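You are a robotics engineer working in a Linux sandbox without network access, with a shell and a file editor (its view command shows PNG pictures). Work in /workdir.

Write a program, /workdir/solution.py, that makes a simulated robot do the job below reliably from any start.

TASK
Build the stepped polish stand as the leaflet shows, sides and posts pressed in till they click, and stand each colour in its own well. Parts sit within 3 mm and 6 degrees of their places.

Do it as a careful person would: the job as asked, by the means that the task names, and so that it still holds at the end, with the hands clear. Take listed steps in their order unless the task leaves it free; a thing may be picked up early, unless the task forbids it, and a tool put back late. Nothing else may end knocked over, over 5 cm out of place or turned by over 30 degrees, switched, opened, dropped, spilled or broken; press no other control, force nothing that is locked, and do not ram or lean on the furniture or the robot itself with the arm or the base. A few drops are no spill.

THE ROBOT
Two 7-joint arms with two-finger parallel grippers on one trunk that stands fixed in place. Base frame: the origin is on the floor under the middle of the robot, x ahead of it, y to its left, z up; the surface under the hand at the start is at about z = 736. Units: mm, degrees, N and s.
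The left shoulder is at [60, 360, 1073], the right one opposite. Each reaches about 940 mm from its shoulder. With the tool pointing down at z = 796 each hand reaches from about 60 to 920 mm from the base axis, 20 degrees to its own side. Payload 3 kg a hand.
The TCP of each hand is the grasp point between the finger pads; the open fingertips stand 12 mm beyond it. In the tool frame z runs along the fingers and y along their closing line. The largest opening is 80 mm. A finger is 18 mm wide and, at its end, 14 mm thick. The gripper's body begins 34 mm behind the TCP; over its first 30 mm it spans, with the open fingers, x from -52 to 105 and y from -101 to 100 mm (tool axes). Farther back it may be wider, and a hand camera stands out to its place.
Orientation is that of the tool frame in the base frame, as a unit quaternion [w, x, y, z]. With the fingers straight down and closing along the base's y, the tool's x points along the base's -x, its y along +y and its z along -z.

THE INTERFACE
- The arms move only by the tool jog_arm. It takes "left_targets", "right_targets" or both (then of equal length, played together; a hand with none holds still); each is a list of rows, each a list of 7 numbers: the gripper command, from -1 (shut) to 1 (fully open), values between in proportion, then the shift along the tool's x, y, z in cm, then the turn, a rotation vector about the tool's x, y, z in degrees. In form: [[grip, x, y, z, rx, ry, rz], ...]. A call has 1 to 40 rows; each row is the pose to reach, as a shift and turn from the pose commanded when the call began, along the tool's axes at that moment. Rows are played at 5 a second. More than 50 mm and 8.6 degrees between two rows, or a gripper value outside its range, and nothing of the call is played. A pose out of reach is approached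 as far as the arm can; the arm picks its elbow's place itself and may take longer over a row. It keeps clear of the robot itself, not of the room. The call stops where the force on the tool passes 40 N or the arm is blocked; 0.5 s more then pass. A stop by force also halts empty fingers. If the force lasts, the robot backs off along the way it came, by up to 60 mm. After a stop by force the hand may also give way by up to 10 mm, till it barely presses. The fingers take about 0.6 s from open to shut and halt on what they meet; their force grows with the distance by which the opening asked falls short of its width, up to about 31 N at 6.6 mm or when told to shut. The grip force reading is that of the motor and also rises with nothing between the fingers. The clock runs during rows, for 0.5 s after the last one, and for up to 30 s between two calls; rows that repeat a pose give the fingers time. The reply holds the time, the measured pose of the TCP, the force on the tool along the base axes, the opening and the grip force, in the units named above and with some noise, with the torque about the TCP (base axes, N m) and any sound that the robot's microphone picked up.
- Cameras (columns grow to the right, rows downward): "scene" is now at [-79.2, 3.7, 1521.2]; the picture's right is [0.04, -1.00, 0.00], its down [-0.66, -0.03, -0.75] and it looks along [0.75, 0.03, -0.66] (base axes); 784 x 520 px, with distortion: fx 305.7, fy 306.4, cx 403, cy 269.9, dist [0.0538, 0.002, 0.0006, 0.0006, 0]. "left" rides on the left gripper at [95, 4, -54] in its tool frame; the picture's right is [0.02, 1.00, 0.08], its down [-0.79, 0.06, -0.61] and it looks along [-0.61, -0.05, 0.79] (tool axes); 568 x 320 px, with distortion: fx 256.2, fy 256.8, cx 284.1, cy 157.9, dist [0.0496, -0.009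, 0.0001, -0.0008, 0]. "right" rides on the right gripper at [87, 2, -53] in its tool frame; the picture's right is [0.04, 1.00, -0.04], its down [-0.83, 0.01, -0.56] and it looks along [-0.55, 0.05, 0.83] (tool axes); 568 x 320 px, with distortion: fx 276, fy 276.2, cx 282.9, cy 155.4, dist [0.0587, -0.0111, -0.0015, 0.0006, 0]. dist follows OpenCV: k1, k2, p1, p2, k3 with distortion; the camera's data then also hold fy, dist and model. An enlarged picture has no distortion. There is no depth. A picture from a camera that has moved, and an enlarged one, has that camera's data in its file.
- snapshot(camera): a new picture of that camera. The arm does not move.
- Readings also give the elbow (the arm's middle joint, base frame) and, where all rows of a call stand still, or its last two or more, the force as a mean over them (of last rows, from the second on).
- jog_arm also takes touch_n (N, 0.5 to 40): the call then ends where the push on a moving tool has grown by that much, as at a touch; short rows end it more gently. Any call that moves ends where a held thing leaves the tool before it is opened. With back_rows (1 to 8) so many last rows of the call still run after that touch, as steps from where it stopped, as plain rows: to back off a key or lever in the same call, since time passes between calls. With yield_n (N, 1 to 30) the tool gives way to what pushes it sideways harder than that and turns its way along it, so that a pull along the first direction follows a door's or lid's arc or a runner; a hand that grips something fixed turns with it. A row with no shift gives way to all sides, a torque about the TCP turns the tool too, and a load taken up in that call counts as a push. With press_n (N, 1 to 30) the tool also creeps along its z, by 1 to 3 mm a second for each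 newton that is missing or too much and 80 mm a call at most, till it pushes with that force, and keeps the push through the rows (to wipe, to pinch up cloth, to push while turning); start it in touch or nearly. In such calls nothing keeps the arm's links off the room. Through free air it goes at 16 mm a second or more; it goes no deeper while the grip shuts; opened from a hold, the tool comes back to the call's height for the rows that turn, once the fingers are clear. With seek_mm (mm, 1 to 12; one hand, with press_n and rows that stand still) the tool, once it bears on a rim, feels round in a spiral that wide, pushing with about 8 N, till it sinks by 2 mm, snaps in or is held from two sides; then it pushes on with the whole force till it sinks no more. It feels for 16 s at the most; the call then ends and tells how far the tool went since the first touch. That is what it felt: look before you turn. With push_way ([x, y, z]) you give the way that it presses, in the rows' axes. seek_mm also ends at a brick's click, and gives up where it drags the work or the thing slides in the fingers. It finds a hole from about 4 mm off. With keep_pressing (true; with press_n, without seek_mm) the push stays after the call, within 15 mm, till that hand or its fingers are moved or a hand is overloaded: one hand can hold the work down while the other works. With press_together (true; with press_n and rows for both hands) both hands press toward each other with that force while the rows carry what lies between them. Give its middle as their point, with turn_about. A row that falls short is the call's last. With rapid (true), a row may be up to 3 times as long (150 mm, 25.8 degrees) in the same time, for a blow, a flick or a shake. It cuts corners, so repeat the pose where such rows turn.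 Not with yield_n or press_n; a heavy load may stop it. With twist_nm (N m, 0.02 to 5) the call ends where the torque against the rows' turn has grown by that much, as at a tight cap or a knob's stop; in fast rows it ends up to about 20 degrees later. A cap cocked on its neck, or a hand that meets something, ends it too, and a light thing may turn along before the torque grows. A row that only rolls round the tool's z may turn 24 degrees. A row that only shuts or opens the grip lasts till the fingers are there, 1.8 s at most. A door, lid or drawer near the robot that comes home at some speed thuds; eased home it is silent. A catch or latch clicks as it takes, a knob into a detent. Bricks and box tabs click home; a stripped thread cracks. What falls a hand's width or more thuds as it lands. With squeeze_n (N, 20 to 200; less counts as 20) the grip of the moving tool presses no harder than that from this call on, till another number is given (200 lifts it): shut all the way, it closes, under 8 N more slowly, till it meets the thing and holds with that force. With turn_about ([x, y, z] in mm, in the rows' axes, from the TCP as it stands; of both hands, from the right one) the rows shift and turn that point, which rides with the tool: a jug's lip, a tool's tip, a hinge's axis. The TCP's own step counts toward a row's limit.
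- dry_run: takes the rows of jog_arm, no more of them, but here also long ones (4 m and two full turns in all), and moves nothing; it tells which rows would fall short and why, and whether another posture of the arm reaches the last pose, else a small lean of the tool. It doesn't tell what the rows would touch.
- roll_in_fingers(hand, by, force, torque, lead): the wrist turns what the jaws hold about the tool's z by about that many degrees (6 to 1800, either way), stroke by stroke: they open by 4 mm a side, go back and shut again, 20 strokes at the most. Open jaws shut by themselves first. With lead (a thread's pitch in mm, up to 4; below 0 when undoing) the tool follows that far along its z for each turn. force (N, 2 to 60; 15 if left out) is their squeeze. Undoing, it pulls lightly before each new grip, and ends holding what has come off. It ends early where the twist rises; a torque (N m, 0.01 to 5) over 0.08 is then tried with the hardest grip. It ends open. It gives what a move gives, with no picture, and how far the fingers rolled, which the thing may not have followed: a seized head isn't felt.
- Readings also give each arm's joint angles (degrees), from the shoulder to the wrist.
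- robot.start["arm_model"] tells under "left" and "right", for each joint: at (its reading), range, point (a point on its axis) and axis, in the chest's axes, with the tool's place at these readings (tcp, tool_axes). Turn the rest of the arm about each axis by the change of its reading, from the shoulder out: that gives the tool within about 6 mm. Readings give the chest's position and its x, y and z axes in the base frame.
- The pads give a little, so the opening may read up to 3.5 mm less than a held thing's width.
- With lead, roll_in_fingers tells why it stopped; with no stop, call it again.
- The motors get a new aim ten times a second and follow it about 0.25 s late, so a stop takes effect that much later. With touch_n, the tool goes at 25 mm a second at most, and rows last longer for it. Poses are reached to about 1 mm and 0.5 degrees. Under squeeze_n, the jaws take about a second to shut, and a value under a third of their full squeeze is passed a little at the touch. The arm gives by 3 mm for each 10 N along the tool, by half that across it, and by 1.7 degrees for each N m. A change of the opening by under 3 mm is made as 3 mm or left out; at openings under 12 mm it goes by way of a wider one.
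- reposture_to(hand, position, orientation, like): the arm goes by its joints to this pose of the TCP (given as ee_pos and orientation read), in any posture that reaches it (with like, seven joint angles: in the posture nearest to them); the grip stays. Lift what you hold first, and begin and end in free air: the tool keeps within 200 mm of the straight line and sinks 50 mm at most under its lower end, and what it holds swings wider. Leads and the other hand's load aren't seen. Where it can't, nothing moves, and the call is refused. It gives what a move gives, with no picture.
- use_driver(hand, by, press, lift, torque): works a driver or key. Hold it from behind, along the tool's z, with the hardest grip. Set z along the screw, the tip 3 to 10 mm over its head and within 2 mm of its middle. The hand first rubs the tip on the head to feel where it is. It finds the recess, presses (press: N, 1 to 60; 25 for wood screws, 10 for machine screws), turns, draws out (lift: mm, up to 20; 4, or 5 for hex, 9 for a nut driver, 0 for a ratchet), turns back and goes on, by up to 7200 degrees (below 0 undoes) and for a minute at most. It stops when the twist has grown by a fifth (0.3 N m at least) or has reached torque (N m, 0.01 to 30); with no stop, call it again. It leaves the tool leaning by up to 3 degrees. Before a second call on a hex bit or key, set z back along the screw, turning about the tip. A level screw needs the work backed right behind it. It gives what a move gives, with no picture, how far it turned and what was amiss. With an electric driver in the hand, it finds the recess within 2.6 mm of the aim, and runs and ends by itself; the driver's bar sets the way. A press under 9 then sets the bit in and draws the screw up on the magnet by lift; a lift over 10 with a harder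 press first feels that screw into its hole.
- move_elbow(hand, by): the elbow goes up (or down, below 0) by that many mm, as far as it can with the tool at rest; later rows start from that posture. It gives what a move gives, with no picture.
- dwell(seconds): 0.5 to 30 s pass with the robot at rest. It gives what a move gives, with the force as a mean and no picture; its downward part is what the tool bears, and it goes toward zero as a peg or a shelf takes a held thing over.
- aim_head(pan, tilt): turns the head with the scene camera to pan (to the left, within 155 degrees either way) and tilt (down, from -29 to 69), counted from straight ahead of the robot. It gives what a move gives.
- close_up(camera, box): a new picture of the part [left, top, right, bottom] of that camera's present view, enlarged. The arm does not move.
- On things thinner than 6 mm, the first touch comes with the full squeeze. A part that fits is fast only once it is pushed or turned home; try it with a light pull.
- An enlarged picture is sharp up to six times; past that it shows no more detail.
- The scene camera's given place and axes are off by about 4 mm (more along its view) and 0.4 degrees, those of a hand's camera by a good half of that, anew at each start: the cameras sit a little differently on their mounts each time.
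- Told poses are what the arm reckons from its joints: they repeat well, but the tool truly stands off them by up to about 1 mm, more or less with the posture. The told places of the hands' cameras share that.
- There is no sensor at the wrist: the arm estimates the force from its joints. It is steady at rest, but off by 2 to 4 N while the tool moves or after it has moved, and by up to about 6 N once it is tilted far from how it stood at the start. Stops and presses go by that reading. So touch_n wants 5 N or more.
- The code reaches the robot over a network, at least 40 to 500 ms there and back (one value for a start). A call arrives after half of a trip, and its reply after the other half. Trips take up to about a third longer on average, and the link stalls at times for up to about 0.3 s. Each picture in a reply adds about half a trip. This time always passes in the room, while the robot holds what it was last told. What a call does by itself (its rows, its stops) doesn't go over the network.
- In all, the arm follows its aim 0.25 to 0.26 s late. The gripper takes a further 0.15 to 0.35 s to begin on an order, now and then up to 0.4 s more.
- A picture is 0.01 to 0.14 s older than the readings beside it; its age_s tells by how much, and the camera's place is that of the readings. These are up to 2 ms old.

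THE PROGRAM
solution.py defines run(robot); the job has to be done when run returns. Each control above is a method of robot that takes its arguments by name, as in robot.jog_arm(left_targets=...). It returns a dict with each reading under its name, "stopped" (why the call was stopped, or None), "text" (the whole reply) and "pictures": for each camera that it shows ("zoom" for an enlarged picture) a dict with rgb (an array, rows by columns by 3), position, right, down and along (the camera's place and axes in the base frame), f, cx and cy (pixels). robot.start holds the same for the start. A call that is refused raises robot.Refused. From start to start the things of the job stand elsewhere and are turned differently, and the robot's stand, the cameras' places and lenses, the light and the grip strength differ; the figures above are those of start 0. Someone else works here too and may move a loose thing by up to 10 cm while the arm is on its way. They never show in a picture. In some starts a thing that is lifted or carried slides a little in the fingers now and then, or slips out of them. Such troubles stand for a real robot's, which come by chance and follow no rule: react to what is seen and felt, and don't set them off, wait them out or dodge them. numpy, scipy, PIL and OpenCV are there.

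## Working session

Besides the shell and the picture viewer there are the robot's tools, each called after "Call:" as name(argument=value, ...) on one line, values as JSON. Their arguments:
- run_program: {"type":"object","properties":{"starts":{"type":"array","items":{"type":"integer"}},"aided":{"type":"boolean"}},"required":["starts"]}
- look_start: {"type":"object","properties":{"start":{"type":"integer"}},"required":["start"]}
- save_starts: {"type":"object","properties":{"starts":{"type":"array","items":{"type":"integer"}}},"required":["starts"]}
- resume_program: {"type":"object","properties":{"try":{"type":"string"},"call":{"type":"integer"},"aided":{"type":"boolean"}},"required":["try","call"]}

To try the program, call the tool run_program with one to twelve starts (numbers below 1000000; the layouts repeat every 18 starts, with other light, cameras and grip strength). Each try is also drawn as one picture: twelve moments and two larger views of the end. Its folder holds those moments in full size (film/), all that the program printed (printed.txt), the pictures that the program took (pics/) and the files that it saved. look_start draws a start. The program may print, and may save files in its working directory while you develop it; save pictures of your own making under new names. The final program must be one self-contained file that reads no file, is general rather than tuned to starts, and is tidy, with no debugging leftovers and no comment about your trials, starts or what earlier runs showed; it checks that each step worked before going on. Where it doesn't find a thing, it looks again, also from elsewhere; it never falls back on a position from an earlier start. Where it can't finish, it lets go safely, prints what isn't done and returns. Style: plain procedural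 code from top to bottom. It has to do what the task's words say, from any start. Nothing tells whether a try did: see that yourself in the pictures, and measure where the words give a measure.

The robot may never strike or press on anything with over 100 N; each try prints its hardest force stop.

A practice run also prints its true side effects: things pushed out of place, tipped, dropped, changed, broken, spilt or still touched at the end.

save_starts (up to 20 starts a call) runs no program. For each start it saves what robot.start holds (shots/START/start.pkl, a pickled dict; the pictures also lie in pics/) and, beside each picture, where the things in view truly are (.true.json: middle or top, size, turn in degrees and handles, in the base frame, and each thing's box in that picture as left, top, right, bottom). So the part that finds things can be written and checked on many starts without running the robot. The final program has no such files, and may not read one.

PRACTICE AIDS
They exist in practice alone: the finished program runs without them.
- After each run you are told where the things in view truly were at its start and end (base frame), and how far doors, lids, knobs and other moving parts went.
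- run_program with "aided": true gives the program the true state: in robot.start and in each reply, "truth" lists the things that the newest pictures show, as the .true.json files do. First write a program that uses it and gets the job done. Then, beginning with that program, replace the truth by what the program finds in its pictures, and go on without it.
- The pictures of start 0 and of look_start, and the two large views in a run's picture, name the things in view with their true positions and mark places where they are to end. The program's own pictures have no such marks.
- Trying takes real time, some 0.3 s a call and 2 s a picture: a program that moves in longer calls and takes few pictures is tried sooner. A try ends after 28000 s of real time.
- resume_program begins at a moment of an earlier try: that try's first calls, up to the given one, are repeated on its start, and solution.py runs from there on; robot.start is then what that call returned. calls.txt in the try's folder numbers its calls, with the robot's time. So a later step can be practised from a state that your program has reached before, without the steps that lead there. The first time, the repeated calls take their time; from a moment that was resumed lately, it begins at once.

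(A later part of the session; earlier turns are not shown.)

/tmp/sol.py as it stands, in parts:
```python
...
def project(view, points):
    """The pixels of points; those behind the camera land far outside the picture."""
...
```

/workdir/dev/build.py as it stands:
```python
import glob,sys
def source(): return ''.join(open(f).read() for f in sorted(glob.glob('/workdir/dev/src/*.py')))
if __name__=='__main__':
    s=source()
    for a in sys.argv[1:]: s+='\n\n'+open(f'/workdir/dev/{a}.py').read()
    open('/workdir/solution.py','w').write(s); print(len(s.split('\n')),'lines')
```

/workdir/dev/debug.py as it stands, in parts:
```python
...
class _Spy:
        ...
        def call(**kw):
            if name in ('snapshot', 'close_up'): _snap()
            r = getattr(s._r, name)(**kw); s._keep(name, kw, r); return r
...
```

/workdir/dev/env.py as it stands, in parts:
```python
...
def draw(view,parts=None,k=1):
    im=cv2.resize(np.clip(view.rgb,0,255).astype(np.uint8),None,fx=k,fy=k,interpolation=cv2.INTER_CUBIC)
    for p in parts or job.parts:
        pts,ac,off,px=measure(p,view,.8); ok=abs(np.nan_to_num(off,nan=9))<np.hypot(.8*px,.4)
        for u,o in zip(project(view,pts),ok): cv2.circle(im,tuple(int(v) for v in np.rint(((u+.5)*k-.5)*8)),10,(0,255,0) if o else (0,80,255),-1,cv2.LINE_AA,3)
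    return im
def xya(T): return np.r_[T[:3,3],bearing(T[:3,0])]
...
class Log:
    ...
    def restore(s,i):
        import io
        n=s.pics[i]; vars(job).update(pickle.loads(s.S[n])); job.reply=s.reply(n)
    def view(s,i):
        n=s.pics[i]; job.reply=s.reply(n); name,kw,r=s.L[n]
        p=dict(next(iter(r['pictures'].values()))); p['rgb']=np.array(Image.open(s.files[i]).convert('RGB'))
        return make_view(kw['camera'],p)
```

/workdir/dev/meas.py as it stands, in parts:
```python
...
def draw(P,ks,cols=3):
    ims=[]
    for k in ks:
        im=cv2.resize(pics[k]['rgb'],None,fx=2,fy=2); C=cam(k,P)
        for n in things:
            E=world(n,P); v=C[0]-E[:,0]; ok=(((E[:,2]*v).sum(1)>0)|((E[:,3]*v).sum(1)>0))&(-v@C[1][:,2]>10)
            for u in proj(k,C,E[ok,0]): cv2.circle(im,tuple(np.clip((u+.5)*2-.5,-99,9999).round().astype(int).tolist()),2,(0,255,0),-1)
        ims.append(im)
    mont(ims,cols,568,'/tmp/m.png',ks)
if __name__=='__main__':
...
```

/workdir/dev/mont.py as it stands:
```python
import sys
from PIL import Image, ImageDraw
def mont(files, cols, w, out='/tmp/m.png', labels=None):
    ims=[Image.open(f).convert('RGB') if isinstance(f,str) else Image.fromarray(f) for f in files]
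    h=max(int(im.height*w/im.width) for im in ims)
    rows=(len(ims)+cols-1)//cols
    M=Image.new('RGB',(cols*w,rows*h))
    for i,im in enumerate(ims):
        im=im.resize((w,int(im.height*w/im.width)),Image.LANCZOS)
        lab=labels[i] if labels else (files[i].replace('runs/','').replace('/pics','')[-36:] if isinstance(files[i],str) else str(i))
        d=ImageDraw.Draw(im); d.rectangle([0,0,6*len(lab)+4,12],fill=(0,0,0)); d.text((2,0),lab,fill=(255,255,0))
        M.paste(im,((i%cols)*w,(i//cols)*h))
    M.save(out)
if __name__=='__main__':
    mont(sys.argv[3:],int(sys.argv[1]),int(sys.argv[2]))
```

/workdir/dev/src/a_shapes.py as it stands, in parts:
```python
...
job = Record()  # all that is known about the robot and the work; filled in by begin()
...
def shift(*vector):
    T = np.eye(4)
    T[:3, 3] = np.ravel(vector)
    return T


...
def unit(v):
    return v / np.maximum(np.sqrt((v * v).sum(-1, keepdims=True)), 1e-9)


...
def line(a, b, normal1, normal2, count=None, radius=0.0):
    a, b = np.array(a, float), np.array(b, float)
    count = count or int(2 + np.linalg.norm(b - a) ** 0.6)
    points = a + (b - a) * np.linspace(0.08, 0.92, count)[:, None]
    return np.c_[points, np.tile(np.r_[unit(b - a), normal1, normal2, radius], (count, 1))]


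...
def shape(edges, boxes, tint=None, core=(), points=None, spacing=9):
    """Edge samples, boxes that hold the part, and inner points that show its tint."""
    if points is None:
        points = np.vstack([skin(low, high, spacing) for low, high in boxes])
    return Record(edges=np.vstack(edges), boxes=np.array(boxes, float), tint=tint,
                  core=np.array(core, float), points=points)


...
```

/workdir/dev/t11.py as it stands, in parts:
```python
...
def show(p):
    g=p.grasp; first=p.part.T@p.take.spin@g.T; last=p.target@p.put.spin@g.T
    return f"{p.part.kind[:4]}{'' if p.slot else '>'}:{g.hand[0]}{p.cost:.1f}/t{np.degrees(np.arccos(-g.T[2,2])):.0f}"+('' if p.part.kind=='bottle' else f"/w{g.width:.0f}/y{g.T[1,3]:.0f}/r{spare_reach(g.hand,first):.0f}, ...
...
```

Call:
run_program(starts=[0])

```text
start 0: the program ran to its end; ended at 771 s after 567 calls; force stops 0; side effects: none; picture: runs/016_start0/film.png
truly, at the start (base frame, mm): header sign middle [829.0, 291.0, 768.0], turned 92.0 degrees; bottle ledge middle [613.0, 293.0, 750.0], turned 83.0 degrees; black tester bottle middle [692.0, -127.0, 779.0], turned 102.0 degrees; beige tester bottle middle [729.0, -305.0, 779.0], turned -9.0 degrees; pink tester bottle middle [607.0, -124.0, 779.0], turned -77.0 degrees; red tester bottle middle [729.0, -114.0, 779.0], turned 50.0 degrees; bottle ledge middle [692.0, 281.0, 750.0], turned 90.0 degrees; teal tester bottle middle [671.0, -259.0, 779.0], turned -120.0 degrees; yellow tester bottle middle [676.0, -311.0, 779.0], turned -32.0 degrees; blue tester bottle middle [638.0, -289.0, 779.0], turned 62.0 degrees; purple tester bottle middle [733.0, -254.0, 779.0], turned 60.0 degrees; bottle ledge middle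 [768.0, 280.0, 750.0], turned 97.0 degrees; green tester bottle middle [723.0, -176.0, 779.0], turned 109.0 degrees; white tester bottle middle [634.0, -240.0, 779.0], turned -39.0 degrees; brown tester bottle middle [676.0, -172.0, 779.0], turned -115.0 degrees; orange tester bottle middle [638.0, -194.0, 779.0], turned 77.0 degrees
truly, at the end (base frame, mm): header sign middle [821.0, 40.0, 931.0], turned 92.0 degrees; bottle ledge middle [695.0, 33.0, 781.0], turned 92.0 degrees; black tester bottle middle [692.0, -126.0, 779.0], turned 102.0 degrees; beige tester bottle middle [730.0, -305.0, 779.0], turned -9.0 degrees; pink tester bottle middle [607.0, -124.0, 779.0], turned -77.0 degrees; red tester bottle middle [729.0, -114.0, 779.0], turned 50.0 degrees; bottle ledge middle [740.0, 36.0, 809.0], turned 92.0 degrees; teal tester bottle middle [738.0, 95.0, 842.0], turned -22.0 degrees; yellow tester bottle middle [739.0, 56.0, 842.0], turned -124.0 degrees; blue tester bottle middle [638.0, -289.0, 779.0], turned 62.0 degrees; purple tester bottle middle [733.0, -254.0, 779.0], turned 60.0 degrees; bottle ledge middle [783.0, 37.0, 837.0], turned 92.0 degrees; green tester bottle middle [780.0, 96.0, 870.0], turned -4.0 degrees; white tester bottle middle [782.0, 57.0, 870.0], turned -36.0 degrees; brown tester bottle middle [784.0, 18.0, 870.0], turned 126.0 degrees; orange tester bottle middle [785.0, -20.0, 870.0], turned 125.0 degrees
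```

```bash
cd /workdir && cut -c1-170 runs/016_start0/printed.txt | grep -v steer | head -230
```

```text
[25 91s] scale 93.02 22
[61 91s] PLAN stage side right cost 1.49 at [43.72  0.   73.48] tilt 10.0 w 43.72
[63 113s] pick look 0.92 [-0.73 -1.33  0.    0.    0.   -0.21]
[68 120s] gap 43.7 43.72 slack [-0.32  0.13  0.54 -0.09 -0.36 -0.  ] [0.9, 1.0, 1.0]
[69 122s] lifted 43.7 [1.0, 1.4, -0.8]
[71 126s] in hand 0.95 [ 0.28 -0.08 -0.47  0.02 -0.    0.06] foot [-0.1   0.39  0.43 -0.    0.01 -0.06]
[75 133s] lower 2.8 [ 0. -0.  0.] [-0.2  0.   0.6] [1.1, 0.7, 3.5] []
[78 136s] after 0.95 [-0.8   0.28  0.27 -0.08  0.    0.21]
[105 142s] PLAN left side right cost 6.83 at [ 0.    0.   43.72] tilt 15.0 w 8.37
[107 156s] pick look 0.92 [-0.53  0.92  0.    0.    0.    0.32]
[112 163s] gap 8.5 8.37 slack [0.49 0.38 0.63 0.05 0.37 0.11] [0.7, -0.1, -0.3]
[113 165s] lifted 8.5 [0.8, -0.9, -2.6]
[115 170s] in hand 0.9 [-0.06 -0.02 -0.43  0.01  0.   -0.04] foot [-0.06 -0.03  0.43 -0.02  0.    0.04]
[115 170s] stand 0.92 [ 1.54 -0.24  0.    0.    0.    0.07]
[119 175s] lower 5.5 [-0.  0. -0.] [-0.2  0.1 -0.1] [1.9, 1.3, 0.0] []
[119 175s] in at [0. 0. 0.]
[120 176s] lower 7.66 [-0.02  0.   -0.11] [-0.5   0.3   1.56] [1.3, 1.0, 3.0] []
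[121 178s] lower 6 [-0.01 -0.11 -0.11] [-0.5   1.2   7.16] [-2.2, -1.8, 12.3] []
[122 179s] lower 4 [-0.01 -0.23 -0.11] [-0.5   1.3  10.96] [-5.2, -3.9, 18.3] []
[123 180s] lower 3 [-0.12 -0.23 -0.1 ] [-0.    0.8  13.16] [-8.9, -7.1, 22.7] ['heard: snap']
[127 186s] stand 0.96 [-0.08  0.12  0.    0.    0.   -0.06]
[127 186s] after 0.91 [-0.18  0.02  0.22  0.01 -0.15  0.01]
[151 186s] PLAN stage side right cost 2.89 at [43.72  0.   73.48] tilt 15.0 w 43.72
[153 199s] pick look 0.89 [-0.41 -1.48  0.    0.    0.    0.04]
[158 207s] gap 43.7 43.72 slack [ 0.29 -0.25 -0.31  0.06 -0.05  0.18] [1.4, 1.1, 0.4]
[159 208s] lifted 43.7 [2.2, 0.3, -2.4]
[161 213s] in hand 0.96 [-0.09 -0.06 -0.89  0.06 -0.1   0.03] foot [-0.13  0.05  0.92 -0.1   0.05 -0.04]
[165 218s] lower 2.8 [-0.01  0.   -0.11] [0.  0.2 1.2] [0.7, 0.3, 3.6] []
[168 222s] after 0.97 [-0.19  0.13  0.38 -0.15 -0.05 -0.31]
[169 222s] PLAN right side right cost 0.96 at [ 0.    0.   43.72] tilt 10.0 w 8.37
[171 227s] pick look 0.94 [ 0.44  0.85  0.    0.    0.   -0.2 ]
[176 234s] gap 8.5 8.37 slack [-0.3   0.73 -0.31 -0.06  0.39 -0.28] [0.8, -0.2, 0.1]
[177 236s] lifted 8.5 [0.7, -0.4, -1.2]
[179 240s] in hand 0.96 [-0.38  0.09 -0.23 -0.01  0.29  0.06] foot [ 0.11  0.1   0.3   0.02  0.29 -0.05]
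[179 240s] stand 0.92 [-0.06 -0.3   0.    0.    0.    0.05]
[183 245s] lower 5.5 [ 0. -0.  0.] [ 0.1 -0.1 -0. ] [1.0, 1.8, 0.4] []
[183 245s] in at [0. 0. 0.]
[184 247s] lower 7.66 [ 0. -0.  0.] [0.7  0.1  1.76] [-0.4, 0.1, 3.5] []
[185 248s] lower 6 [ 0.   -0.12 -0.  ] [0.7  0.1  7.56] [-1.6, -1.4, 13.7] []
[186 250s] lower 4 [-0.22 -0.    0.14] [ 0.7  -0.3  10.36] [-5.0, -4.7, 18.7] ['heard: snap']
[190 255s] stand 0.87 [-0.08  0.07  0.    0.    0.   -0.02]
[190 255s] after 0.92 [-0.08  0.04  0.25  0.09 -0.26 -0.04]
[191 255s] PLAN left post right cost 2.83 at [  0.     0.   146.97] tilt 40.0 w 14.88
[193 260s] pick look 0.84 [0.59 0.01 0.   0.   0.   0.77]
[198 267s] gap 14.8 14.88 slack [-0.68  0.32  0.33  0.08  0.05  0.04] [0.7, 3.6, 0.1]
[199 269s] lifted 14.8 [0.5, 4.5, -1.8]
[201 275s] in hand 0.78 [ 0.15 -0.   -0.02  0.01  0.24  0.01] foot [-0.72 -0.03  0.11 -0.01  0.24  0.  ]
[201 275s] stand 0.94 [-0.77 -0.18  0.    0.    0.    0.01]
[205 280s] lower 5.5 [0.11 0.   0.04] [-0.3  0.2 -0.1] [2.6, 1.6, 2.0] []
[205 280s] in at [0. 0. 0.]
[206 282s] lower 7.66 [0.11 0.   0.04] [-0.1   0.2   0.56] [2.0, 0.7, 3.8] []
[207 283s] lower 6 [-0.11  0.11 -0.04] [-0.5   1.    6.46] [0.8, -1.0, 12.2] []
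[208 284s] lower 4 [0.1  0.22 0.04] [-0.6   1.   10.46] [1.0, -0.2, 16.8] []
[209 285s] lower 3 [-0.01  0.22 -0.  ] [-0.5   1.5  13.36] [0.0, -0.9, 20.3] []
[210 286s] lower 3 [0.06 0.37 0.14] [ 0.1   0.9  15.06] [-2.0, -3.5, 22.4] ['heard: snap']
[214 292s] stand 0.91 [ 0.11  0.32  0.    0.    0.   -0.06]
[214 292s] after 0.88 [ 0.    0.   -0.   -0.    0.    0.02]
[216 292s] PLAN right post right cost 1.06 at [  0.     0.   146.97] tilt 25.0 w 14.88
[218 297s] pick look 0.89 [ 0.89  0.47  0.    0.    0.   -0.18]
[223 304s] gap 15.2 14.88 slack [ 0.41  0.12 -0.04 -0.16  0.13 -0.37] [2.1, 1.2, -0.1]
[224 307s] lifted 14.8 [1.7, 0.7, -0.6]
[226 310s] in hand 0.78 [ 0.28 -0.04  0.18 -0.01  0.56 -0.01] foot [-1.76  0.   -0.03  0.02  0.56  0.  ]
[226 310s] stand 0.92 [-0.24  0.04  0.    0.    0.   -0.03]
[230 316s] lower 5.5 [-0.11 -0.   -0.02] [0.2 0.3 4. ] [0.4, 0.1, 7.0] []
[232 317s] lower -5.5 [-0.  0. -0.] [-0.1 -0.3 -0.1] [1.5, 0.6, 0.8] []
[236 322s] lower 5.5 [ 0.  0. -0.] [0.1 0.4 3.2] [0.5, -0.3, 5.7] []
[238 323s] lower -5.5 [ 0.  0. -0.] [-0.   0.3 -0.5] [1.1, 0.4, 0.3] []
[242 327s] lower 5.5 [ 0.11 -0.11  0.03] [0.4 0.  4.1] [0.9, 0.1, 6.9] []
[244 329s] lower -5.5 [ 0.11 -0.11  0.03] [-0.1 -0.3 -0.3] [2.0, 1.0, 0.0] []
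[248 333s] lower 5.5 [0.11 0.   0.02] [-0.1 -0.3  3.8] [1.7, 0.5, 3.7] []
[250 335s] lower -5.5 [-0.09 -0.   -0.14] [-0.2 -0.   0.1] [1.8, 0.8, -1.4] []
[254 339s] lower 5.5 [0.17 0.01 0.27] [0.4 0.2 3.7] [0.6, 0.8, 5.0] []
[256 341s] lower -5.5 [0.17 0.01 0.27] [ 0.5  0.1 -0.3] [1.1, 1.1, -0.8] []
[260 345s] lower 5.5 [-0.11 -0.   -0.02] [0.3 0.1 3.5] [0.3, 0.3, 6.1] []
[262 346s] lower -5.5 [ 0.43 -0.35  0.21] [-0.2 -0.1  0. ] [2.1, 1.7, -0.1] []
[266 351s] lower 5.5 [ 0.   -0.14  0.  ] [ 0.1 -0.1 -0.8] [2.7, 0.3, 1.7] []
[266 351s] in at [-1.  1.  0.]
[267 352s] lower 7.66 [-0.   -0.02  0.  ] [0.4  0.4  1.76] [2.0, 0.5, 4.5] []
[268 354s] lower 6 [-0.2  -0.14 -0.16] [0.6  1.   7.56] [0.7, -0.5, 12.0] []
[269 355s] lower 4 [-0.  0. -0.] [ 1.    0.8  11.56] [-0.2, -0.2, 16.0] []
[270 356s] lower 3 [ 0.13  0.23 -0.09] [ 1.1   1.2  14.36] [0.6, -0.4, 20.8] []
[271 357s] lower 3 [ 0.13  0.45 -0.09] [ 0.8   1.2  16.66] [-1.7, -1.4, 22.2] ['heard: snap']
[275 362s] stand 0.92 [ 0.06 -0.18  0.    0.    0.    0.02]
[275 362s] after 0.86 [ 0.21 -0.11  0.04 -0.   -0.14 -0.05]
[277 370s] PLAN sign left cost 2.69 at [ 0.    0.   42.79] tilt 30.0 w 4.65
[279 374s] pick look 0.85 [ 1.16 -1.59  0.    0.    0.    0.32]
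[284 381s] gap 4.4 4.65 slack [ 0.62  0.39 -0.04 -0.19 -0.42 -0.15] [-0.3, 0.8, -2.8]
[285 383s] lifted 4.4 [2.0, 0.9, -2.5]
[287 388s] in hand 0.61 [ 0.16  0.   -0.02 -0.    0.03 -0.  ] foot [ 0.    0.17 -0.06  0.03  0.    0.  ]
[287 388s] stand 0.61 [ 0.17  1.18  0.    0.    0.   -0.02]
[291 393s] lower 5.5 [-0. -0. -0.] [0.4 0.2 0.4] [0.6, -0.5, -3.6] []
[291 393s] in at [0. 0. 0.]
[292 395s] lower 13.24 [-0.06  0.1   0.1 ] [ 0.2  -0.    1.54] [0.3, -0.5, 0.3] []
[295 399s] stand 0.89 [-0.02 -0.33  0.    0.    0.   -0.12]
[295 399s] after 0.79 [0.09 0.06 0.11 0.23 0.07 0.01]
[296 399s] PLAN bottom ledge left cost 1.49 at [ 0.   0.  13.5] tilt 0.0 w 40.93
[298 407s] pick look 0.96 [-0.47  0.21  0.    0.    0.    0.  ]
[302 413s] gap 40.7 40.93 slack [ 0.06  0.24 -0.24 -0.09 -0.08  0.07] [-1.8, 0.6, 1.1]
[303 415s] lifted 40.7 [-0.8, 0.6, -1.6]
[305 418s] in hand 0.93 [-0.33  0.24  0.22 -0.02 -0.13  0.12] foot [-0.24  0.36 -0.22  0.13  0.02 -0.12]
[305 418s] stand 0.88 [-0.42  0.58  0.    0.    0.    0.05]
[309 424s] lower 5.5 [ 0.   -0.16  0.  ] [0.2 0.1 2.1] [-1.3, 0.5, 3.6] []
[311 425s] lower -5.5 [-0.  0. -0.] [ 0.   0.2 -0.4] [0.9, 0.1, -0.7] []
[315 429s] lower 5.5 [ 0.   -0.    0.16] [ 0.1 -0.1  2.6] [-5.9, 1.7, 2.9] []
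[317 431s] lower -5.5 [ 0.   -0.    0.32] [ 0.7 -0.2 -0.4] [-1.5, -0.1, -2.3] []
[321 435s] lower 5.5 [-0. -0. -0.] [ 0.1 -0.3  3.1] [-0.4, 0.5, 3.6] []
[323 437s] lower -5.5 [-0. -0. -0.] [ 0.  -0.2  0.3] [-0.2, -0.8, -0.6] []
[327 441s] lower 5.5 [-0.08 -0.08  0.24] [0.5 0.2 1.1] [-0.1, 0.8, 0.3] []
[327 441s] in at [0. 1. 0.]
[328 443s] lower 7.66 [-0.08  0.08  0.25] [0.3  0.1  0.06] [1.3, -2.1, -0.5] []
[331 446s] stand 0.87 [ 0.48 -0.68  0.    0.    0.    0.06]
[331 446s] after 0.96 [-0.08 -0.18 -0.06  0.03  0.02 -0.2 ]
[332 446s] PLAN middle ledge left cost 2.14 at [ 0.    0.   16.42] tilt 0.0 w 16.54
[334 452s] pick look 0.94 [ 0.68  0.6   0.    0.    0.   -0.01]
[339 459s] gap 15.2 16.54 slack [ 0.17  0.19  0.14  0.11  0.23 -0.19] [0.4, -1.2, -1.2]
[340 461s] lifted 15.2 [0.3, 1.7, -2.6]
[342 465s] in hand 0.95 [-0.61  0.04 -0.2   0.08  0.34 -0.06] foot [ 0.51  0.02  0.2  -0.08  0.34  0.06]
[342 465s] stand 0.87 [ 0.4   0.43  0.    0.    0.   -0.13]
[346 470s] lower 5.5 [ 0.11  0.12 -0.  ] [-0.2 -0.4 -0.3] [0.2, 0.4, -1.3] []
[346 470s] in at [0. 0. 0.]
[347 472s] lower 7.66 [ 0.11  0.12 -0.  ] [-0.2  -0.5   0.56] [-1.2, -0.3, -2.0] []
[350 475s] stand 0.93 [0.31 0.12 0.   0.   0.   0.  ]
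[350 475s] after 0.95 [ 0.1   0.09  0.    0.03  0.38 -0.  ]
[351 475s] PLAN top ledge left cost 5.7 at [ 0.   94.88 16.48] tilt 40.0 w 40.93
[353 482s] pick look 0.96 [0.33 1.08 0.   0.   0.   0.1 ]
[356 487s] gap 40.7 40.93 slack [-0.15  0.17  0.24  0.06  0.25 -0.22] [1.2, -0.1, -0.2]
[357 489s] lifted 40.7 [0.5, 1.7, -2.5]
[359 493s] in hand 0.95 [-0.3   0.13  0.34 -0.07 -0.13  0.06] foot [-0.27  0.05 -0.67  0.13  0.01 -0.09]
[359 493s] stand 0.9 [-0.34  0.21  0.    0.    0.   -0.01]
[363 498s] lower 5.5 [ 0.06 -0.   -0.15] [ 0.3  0.1 -0.5] [1.5, 1.6, -0.8] []
[363 498s] in at [0. 0. 0.]
[364 500s] lower 7.66 [-0. -0.  0.] [ 0.7   0.1  -0.24] [1.0, 1.4, -0.3] []
[367 503s] stand 0.94 [0.1  0.14 0.   0.   0.   0.06]
[367 503s] after 0.96 [-0.12 -0.14 -0.12 -0.24 -0.   -0.28]
[371 509s] PLAN bottle 1 of the top ledge right cost 2.36 at [ 0.    0.   61.39] tilt 30.0 w 16.09
[373 514s] pick look 0.85 [-1.41  2.9   0.    0.    0.    0.34]
[378 521s] gap 15.9 16.09 slack [ 0.67 -0.2  -0.42  0.16 -0.36  0.12] [1.3, -2.0, -0.4]
[379 522s] lifted 15.9 [-1.2, -1.6, -2.0]
[381 528s] in hand 0.64 [ 0.08 -0.08 -0.05  0.03  0.04 -0.02] foot [-0.14 -0.12  0.   -0.04  0.04 -0.  ]
[381 528s] stand 0.8 [ 1.24 -0.97  0.    0.    0.   -0.44]
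[381 528s] ledge 0.8 [ 0.38 -0.21  0.    0.    0.   -0.02]
[385 533s] lower 5.5 [-0.11  0.11  0.03] [-0.1  0.1  3.9] [1.7, 0.5, 7.3] []
[387 535s] lower -5.5 [ 0. -0.  0.] [-0.5  0.   0.5] [2.1, 2.1, -0.5] []
[391 539s] lower 5.5 [-0.03  0.   -0.11] [ 0.1 -0.1  3.2] [1.2, 1.0, 6.6] []
[393 541s] lower -5.5 [ 0.11  0.   -0.03] [-0.  -0.3 -0.3] [2.2, 1.0, -0.1] []
[396 544s] lower 5.5 [-0.3  -0.26  0.2 ] [ 0.2 -0.1  3.5] [2.2, 0.8, 5.2] []
[398 546s] lower -5.5 [-0.3  -0.26  0.2 ] [ 0.1 -0.2 -0.3] [2.4, 1.2, -0.7] []
[402 550s] lower 5.5 [-0.14 -0.   -0.08] [ 0.1 -0.1  4.1] [1.8, -0.4, 6.5] []
[404 551s] lower -5.5 [0. 0. 0.] [ 0.2 -0.3  0.5] [2.7, 0.4, -0.4] []
[408 556s] lower 5.5 [ 0.19  0.   -0.17] [-0.2  0.3 -0.3] [2.4, 1.2, 0.5] []
[408 556s] in at [1. 0. 0.]
[409 558s] lower 5.8 [ 0.08  0.   -0.14] [-0.1  0.6  0.3] [2.3, 0.6, 1.8] []
[412 561s] stand 0.75 [ 0.09 -0.53  0.    0.    0.    0.32]
[412 561s] after 0.81 [ 1.23 -0.54  0.62  0.    0.34 -0.01]
[413 561s] PLAN bottle 2 of the top ledge right cost 2.69 at [ 0.    0.   61.39] tilt 40.0 w 16.09
[415 567s] pick look 0.68 [-0.33 -0.18  0.    0.    0.   -0.43]
[420 574s] gap 15.5 16.09 slack [ 0.    0.18  1.27 -0.16  0.42  0.16] [3.4, 1.3, 1.6]
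[421 576s] lifted 15.5 [2.3, 0.7, -1.5]
[423 580s] in hand 0.83 [-0.09 -0.02  0.19  0.01 -0.11 -0.  ] foot [ 0.31 -0.02 -0.08 -0.01 -0.11 -0.  ]
[423 580s] stand 0.67 [0.26 0.38 0.   0.   0.   0.14]
[423 580s] ledge 0.66 [ 0.24 -0.07  0.    0.    0.   -0.02]
[427 586s] lower 5.5 [ 0.03 -0.25 -0.03] [-0.1 -0.1  2.7] [1.7, -0.1, 6.0] []
[429 587s] lower -5.5 [0. 0. 0.] [ 0.1 -0.4 -0.2] [2.3, 0.7, -0.7] []
[433 591s] lower 5.5 [ 0.03 -0.25 -0.03] [-0.4  0.2  3.1] [1.9, 0.3, 4.8] []
[435 593s] lower -5.5 [0. 0. 0.] [-0.2  0.2  0.2] [2.6, 0.1, -1.2] []
[439 597s] lower 5.5 [-0.06 -0.37  0.01] [-1.   0.1  3.3] [1.1, 0.7, 4.2] []
[441 598s] lower -5.5 [-0.  0. -0.] [-0.8  0.1  0.4] [1.8, 0.2, -1.7] []
[445 603s] lower 5.5 [-0.1  -0.16  0.02] [-0.2  0.2  3.5] [1.5, 0.0, 5.1] []
[447 604s] lower -5.5 [-0.02  0.11  0.01] [ 0.1  0.1 -0.1] [2.5, 0.4, -0.9] []
[451 609s] lower 5.5 [-0.07 -0.23  0.03] [0.1 0.2 2.4] [1.7, 0.1, 6.0] []
[453 610s] lower -5.5 [-0.09 -0.12  0.03] [-0.4  0.3 -1.3] [3.0, 0.4, -0.5] []
[457 615s] lower 5.5 [ 0.07 -0.22  0.09] [0.2 0.1 3.7] [2.4, 0.2, 6.1] []
[459 616s] lower -5.5 [ 0.06 -0.11  0.1 ] [0.2 0.2 0.1] [2.4, 0.6, 0.1] []
[463 621s] lower 5.5 [ 0.15 -0.34 -0.07] [0.7 0.3 3. ] [1.4, 0.4, 6.4] []
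[465 622s] lower -5.5 [ 0.16 -0.1   0.06] [ 0.5  0.4 -0.9] [1.9, 0.7, 0.4] []
[469 627s] lower 5.5 [ 0.18 -0.2   0.06] [-0.1 -0.1  2.6] [2.2, 0.7, 5.8] []
[471 628s] lower -5.5 [0.15 0.05 0.08] [ 0.1 -0.2 -1. ] [2.3, 0.8, -0.1] []
[475 633s] lower 5.5 [ 0.02 -0.11 -0.01] [ 0.  -0.2  3.5] [2.3, -0.1, 6.0] []
[477 634s] lower -5.5 [-0.03  0.25  0.03] [ 0.  -0.3 -0.1] [2.5, 0.3, 0.4] []
[481 638s] lower 5.5 [0. 0. 0.] [ 0.2  0.2 -0. ] [1.7, 1.0, 1.4] []
[481 638s] in at [-2.  0.  0.]
[482 640s] lower 5.8 [0. 0. 0.] [0.4 0.2 0.1] [2.1, 1.1, 1.1] []
[485 643s] stand 0.71 [ 0.13  0.68  0.    0.    0.   -0.32]
[485 643s] after 0.58 [-0.15  0.19  0.1  -0.09 -0.   -0.  ]
[486 643s] PLAN bottle 3 of the top ledge right cost 2.83 at [ 0.    0.   61.39] tilt 40.0 w 16.09
[488 648s] pick look 0.79 [ 0.55 -0.78  0.    0.    0.   -0.  ]
[493 655s] gap 15.5 16.09 slack [-0.21  0.15  0.18 -0.15 -0.06 -0.16] [-0.3, -1.2, -0.3]
[494 657s] lifted 15.5 [-0.8, 0.1, -3.2]
[497 668s] in hand 0.71 [-0.13 -0.01 -0.25 -0.    0.04 -0.  ] foot [ 0.21 -0.01  0.1   0.    0.04 -0.  ]
[497 668s] stand 0.71 [-1.61 -0.72  0.    0.    0.    0.13]
[497 668s] ledge 0.8 [-0.54 -0.22  0.    0.    0.   -0.05]
[501 673s] lower 5.5 [-0.  0.  0.] [-0.3 -0.   0.9] [2.8, 0.7, 1.0] []
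[501 673s] in at [0. 0. 0.]
[502 674s] lower 5.8 [-0.  0.  0.] [ 0.  -0.   0.7] [2.5, -0.2, 1.4] []
[505 678s] stand 0.84 [ 0.16 -0.14  0.    0.    0.    0.24]
[505 678s] after 0.79 [-0.26  0.2   0.   -0.06 -0.08 -0.  ]
[506 678s] PLAN bottle 4 of the top ledge right cost 2.6 at [ 0.    0.   61.39] tilt 40.0 w 16.09
[508 682s] pick look 0.82 [0.12 0.52 0.   0.   0.   0.  ]
[512 687s] gap 15.5 16.09 slack [-0.14 -0.25  0.23  0.12  0.42 -0.34] [2.0, 1.8, -0.2]
[513 689s] lifted 15.5 [2.4, 2.7, -1.7]
[515 693s] in hand 0.67 [-0.15 -0.05 -0.25 -0.01  0.05 -0.  ] foot [ 0.22 -0.04  0.09  0.01  0.05 -0.  ]
[515 693s] stand 0.83 [-0.28  0.1   0.    0.    0.   -0.05]
[515 693s] ledge 0.83 [ 0.14 -0.27  0.    0.    0.   -0.12]
[519 698s] lower 5.5 [-0. -0.  0.] [-0.6 -0.7  1.4] [2.1, 0.7, 2.1] []
[519 698s] in at [0. 0. 0.]
[520 700s] lower 5.8 [0.11 0.02 0.04] [-0.9  0.   0. ] [1.7, 0.5, 1.5] []
[523 703s] stand 0.82 [ 0.29 -0.24  0.    0.    0.    0.17]
[523 703s] after 0.71 [-0.57  0.73 -0.   -0.22 -0.18 -0.  ]
[528 703s] PLAN bottle 1 of the middle ledge right cost 1.42 at [ 0.    0.   61.39] tilt 30.0 w 16.09
[530 710s] pick look 0.75 [ 0.76  1.1   0.    0.    0.   -5.4 ]
[535 717s] gap 15.5 16.09 slack [-0.09  0.37  0.26  0.19 -0.21  0.09] [1.4, 2.0, 1.6]
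[536 719s] lifted 15.5 [0.9, 2.4, -1.8]
[538 724s] in hand 0.76 [ 0.1  -0.01  0.06 -0.   -0.04 -0.  ] foot [-0.07 -0.01  0.    0.   -0.04  0.  ]
[538 724s] stand 0.77 [-0.19  0.04  0.    0.    0.   -0.16]
[538 724s] ledge 0.93 [-0.06  0.08  0.    0.    0.   -0.08]
[542 730s] lower 5.5 [-0.14 -0.    0.08] [0.4 0.  0.4] [2.8, 2.1, 0.8] []
[542 730s] in at [0. 0. 0.]
[543 731s] lower 5.8 [-0.14 -0.    0.08] [ 0.3 -0.1  0.6] [2.9, 2.4, 1.7] []
[546 734s] stand 0.8 [ 0.13  0.31  0.    0.    0.   -0.04]
[546 734s] after 0.67 [ 0.77  0.14  0.02 -0.15  0.08  0.01]
[548 734s] PLAN bottle 2 of the middle ledge right cost 2.49 at [ 0.    0.   61.39] tilt 40.0 w 16.09
[550 742s] pick look 0.51 [ 0.67  1.08  0.    0.    0.   -0.11]
[553 746s] gap 15.9 16.09 slack [-0.07  0.21 -0.37  0.25 -0.03  0.16] [1.2, -1.6, 0.0]
[554 748s] lifted 15.9 [1.1, -2.3, -1.8]
[556 753s] in hand 0.75 [ 0.14  0.02 -0.12 -0.01  0.11  0.01] foot [-0.3   0.04  0.    0.01  0.11  0.  ]
[556 753s] stand 0.67 [1.93 0.47 0.   0.   0.   0.17]
[556 753s] ledge 0.77 [ 0.18 -0.17  0.    0.    0.   -0.13]
[560 759s] lower 5.5 [-0.01  0.15  0.02] [ 0.2  0.1 -0.3] [3.0, 0.7, 0.8] []
[560 759s] in at [0. 0. 0.]
[561 760s] lower 5.8 [-0.04  0.01 -0.11] [-0.8  0.5 -0.2] [2.2, 0.4, 1.7] []
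```

View /workdir/runs/016_start0/film.png

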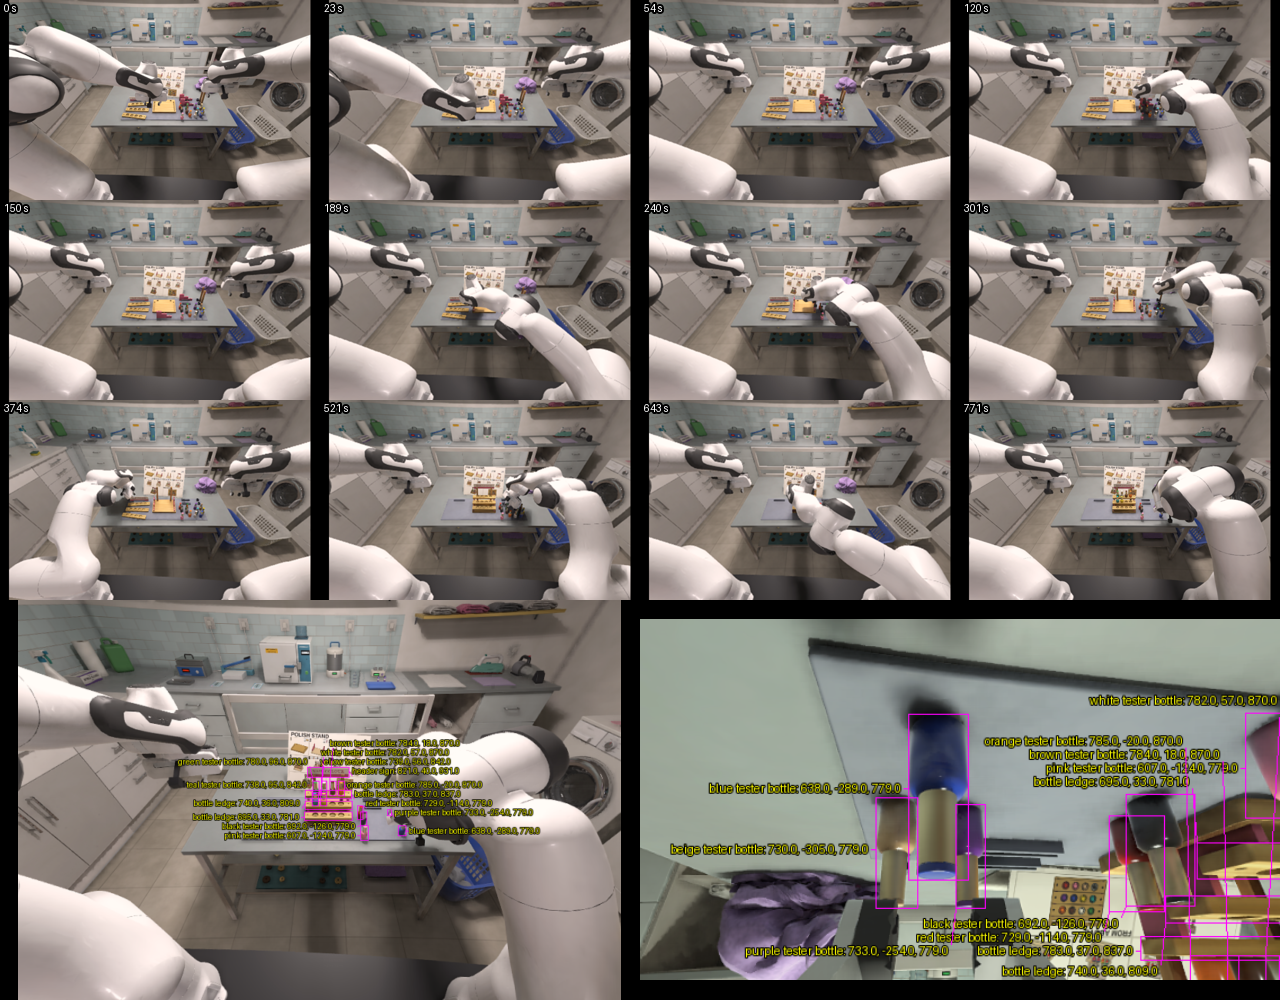

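```bash
cd /workdir && cut -c1-170 runs/016_start0/printed.txt | tail -16; cd dev; cat > show.py <<'EOF'
from env import *
# usage: show.py run cols k call...   draws the state after the picture was used
G=Log(sys.argv[1]); cols=int(sys.argv[2]); k=float(sys.argv[3]); ims=[]
for n in map(int,sys.argv[4:]):
    i=G.pics.index(n); G.restore(i); v=G.view(i); im=draw(v,None,k); cv2.putText(im,str(n),(5,20),0,.7,(255,255,0),2); ims.append(im)
h=max(i.shape[0] for i in ims); w=max(i.shape[1] for i in ims); R=-(-len(ims)//cols); M=np.zeros((R*h,cols*w,3),np.uint8)
for j,im in enumerate(ims): M[j//cols*h:j//cols*h+im.shape[0],j%cols*w:j%cols*w+im.shape[1]]=im
Image.fromarray(M).save('/tmp/m.png')
EOF
python3 show.py 016_start0 2 1.5 373 381 415 423 550 567
```

```text
[564 763s] after 0.71 [0.06 0.22 0.38 0.02 0.16 0.  ]
[565 763s] PLAN bottle 3 of the middle ledge right cost 2.14 at [ 0.    0.   61.39] tilt 30.0 w 16.09
[567 770s] pick look 0.92 [ 5.47  1.5   0.    0.    0.   -0.75]
Traceback (most recent call last):
  File "solution.py", line 1401, in run
    try: _run(_Spy(robot))
         ~~~~^^^^^^^^^^^^^
  File "solution.py", line 1373, in run
    pick(plan)
    ~~~~^^^^^^
  File "solution.py", line 1255, in pick
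    raise Setback('the %s is no longer where it was' % part.kind)
<run_path>.Setback: the bottle is no longer where it was

cpu 90
                                                                                                                                                                          
```

View /tmp/m.png

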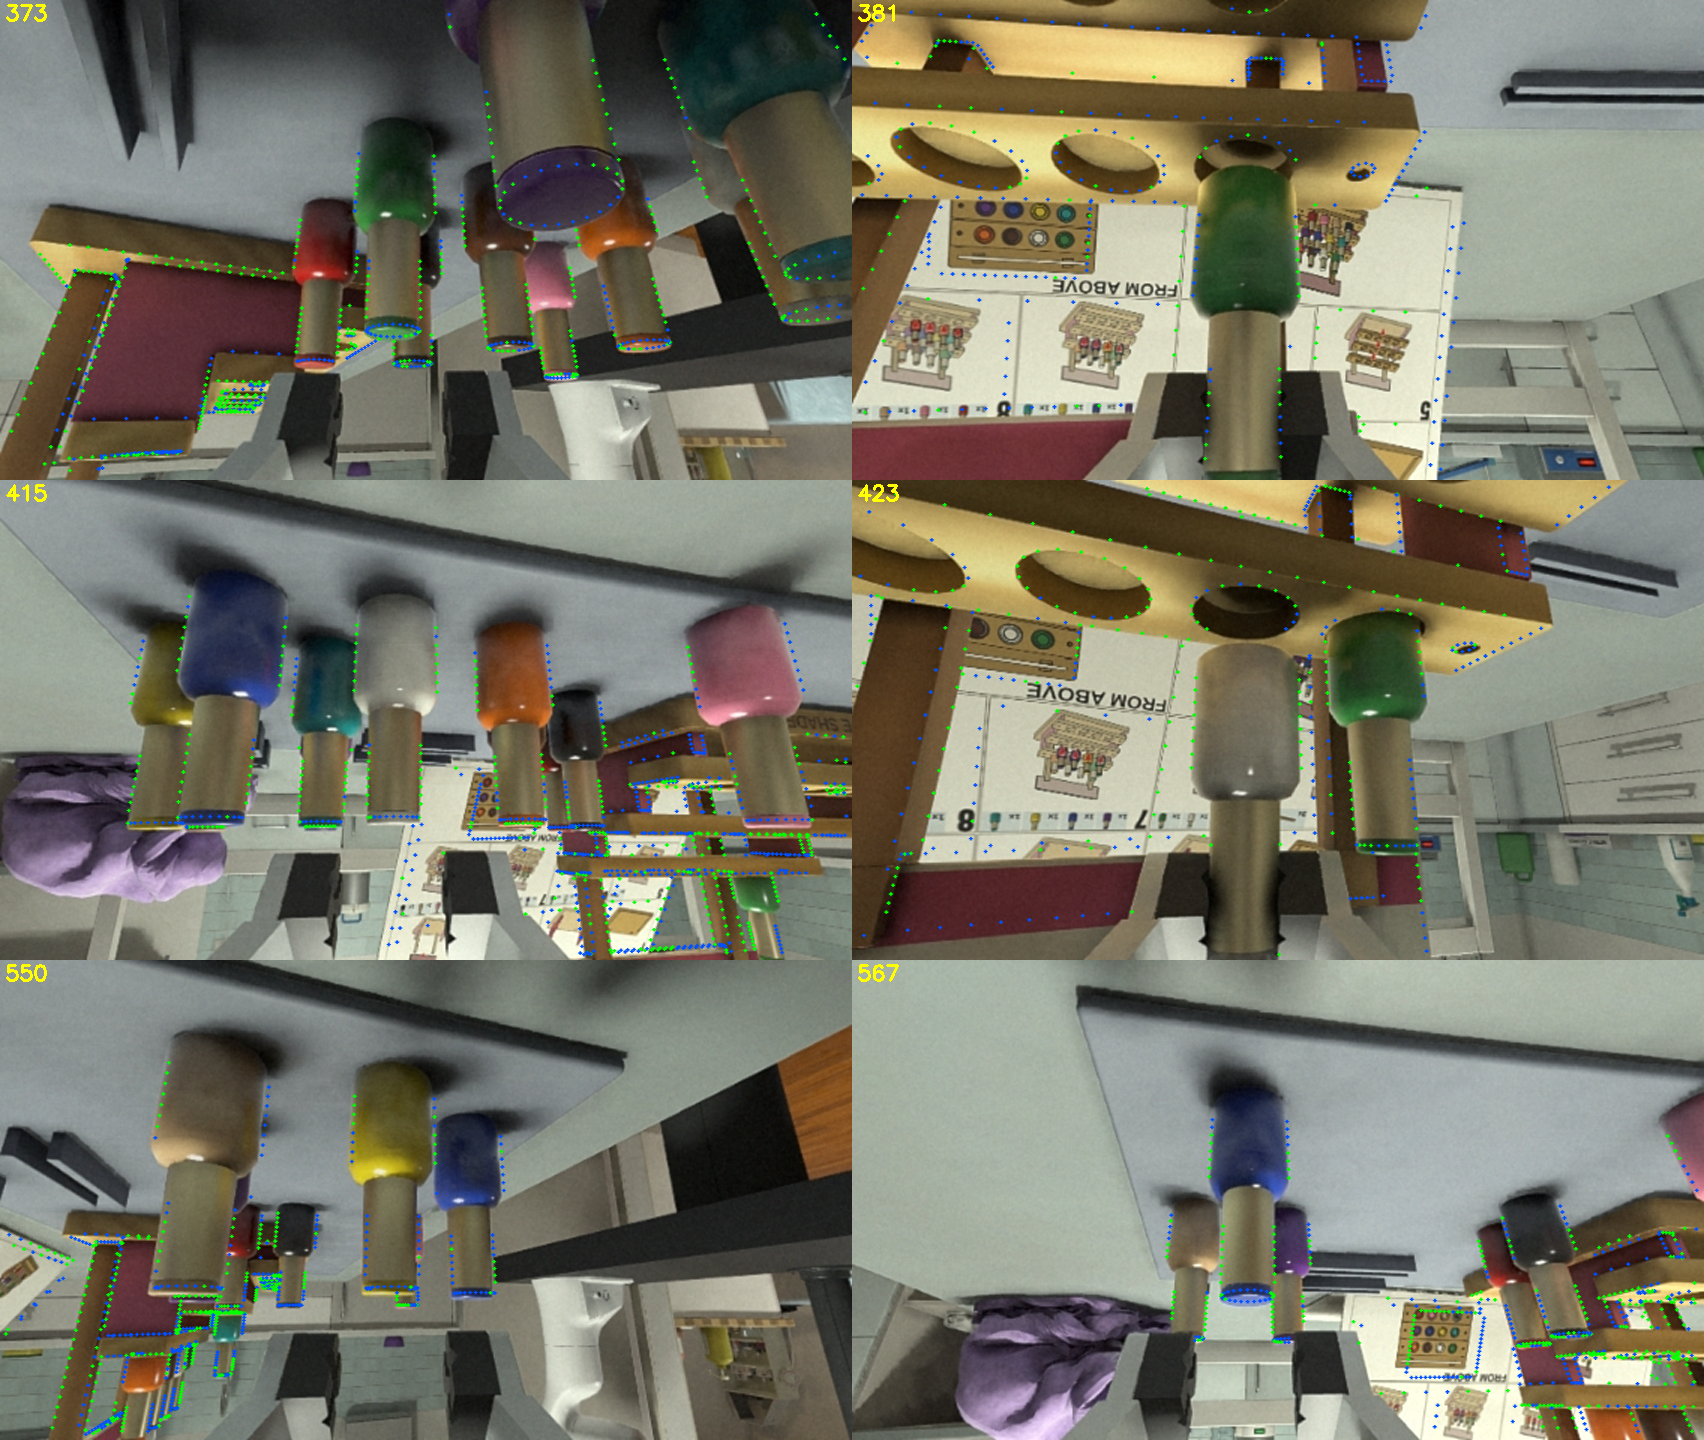

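```bash
cd /workdir/dev && cat > t12.py <<'EOF'
from env import *
G=Log('016_start0')
# rectify a bottle into its axial plane facing the camera
def rect(v,T):
    c=v.T[:3,3]-T[:3,3]; side=unit(np.cross(Z,c)); s=job.scale
    r,z=np.meshgrid(np.arange(-20,20,.1),np.arange(85,-12,-.1))
    P=T[:3,3]+(r[...,None]*side+z[...,None]*Z)*s
    im=cv2.remap(v.rgb,project(v,P).astype(np.float32),None,cv2.INTER_CUBIC); im=np.clip(im*1.3,0,255).astype(np.uint8)
    for zz in range(-10,85,10): cv2.line(im,(0,(85-zz)*10),(30,(85-zz)*10),(255,255,0)); cv2.putText(im,str(zz),(2,(85-zz)*10-3),0,.4,(255,255,0))
    for rr in (-14.5,-9,9,14.5):
        for y in range(0,970,20): cv2.circle(im,(int((rr+20)*10),y),1,(255,0,0))
    print(np.degrees(np.arctan2(c[2],np.hypot(*c[:2]))),c)
    return im
ims=[]
for n,xy in ((415,(638,-194)),(415,(607,-124)),(550,(676,-311)),(550,(729.5,-305))):
    i=G.pics.index(n); G.restore(i); v=G.view(i); ims.append(rect(v,shift(*xy,job.mat[2,3])))
print(job.mat[2,3],job.scale,[xya(p.T) for p in job.parts if p.kind=='bottle'])
Image.fromarray(np.hstack(ims)).save('/tmp/m.png')
EOF
python3 t12.py
```

```text
26.881482945413662 [-128.26  -77.21   75.89]
23.273738540978997 [ -97.26 -147.21   75.89]
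31.606964712615532 [  37.15 -121.5    78.18]
31.308978657909417 [ -16.35 -127.5    78.18]
742.5387743517125 0.9301884724990631 [array([785.09, -22.36, 833.7 ,   2.08]), array([ 606.68, -123.94,  742.54,   -0.41]), array([ 732.78, -253.87,  742.54,   -0.98]), array([ 729.27, -304.74,  742.54,    0.26]), array([782.58,  56.23, 833.7 ,   2.25]), array([783.57,  16.95, 833.7 ,   2.2 ]), array([780.77,  95.33, 833.7 ,   2.27]), array([ 676.16, -311.26,  742.54,    3.38]), array([736.7 ,  93.85, 805.79,   2.21]), array([ 637.34, -289.68,  742.54,   -6.13]), array([ 691.53, -126.52,  742.54,    6.31]), array([ 728.8 , -114.43,  742.54,   -9.4 ])]
```

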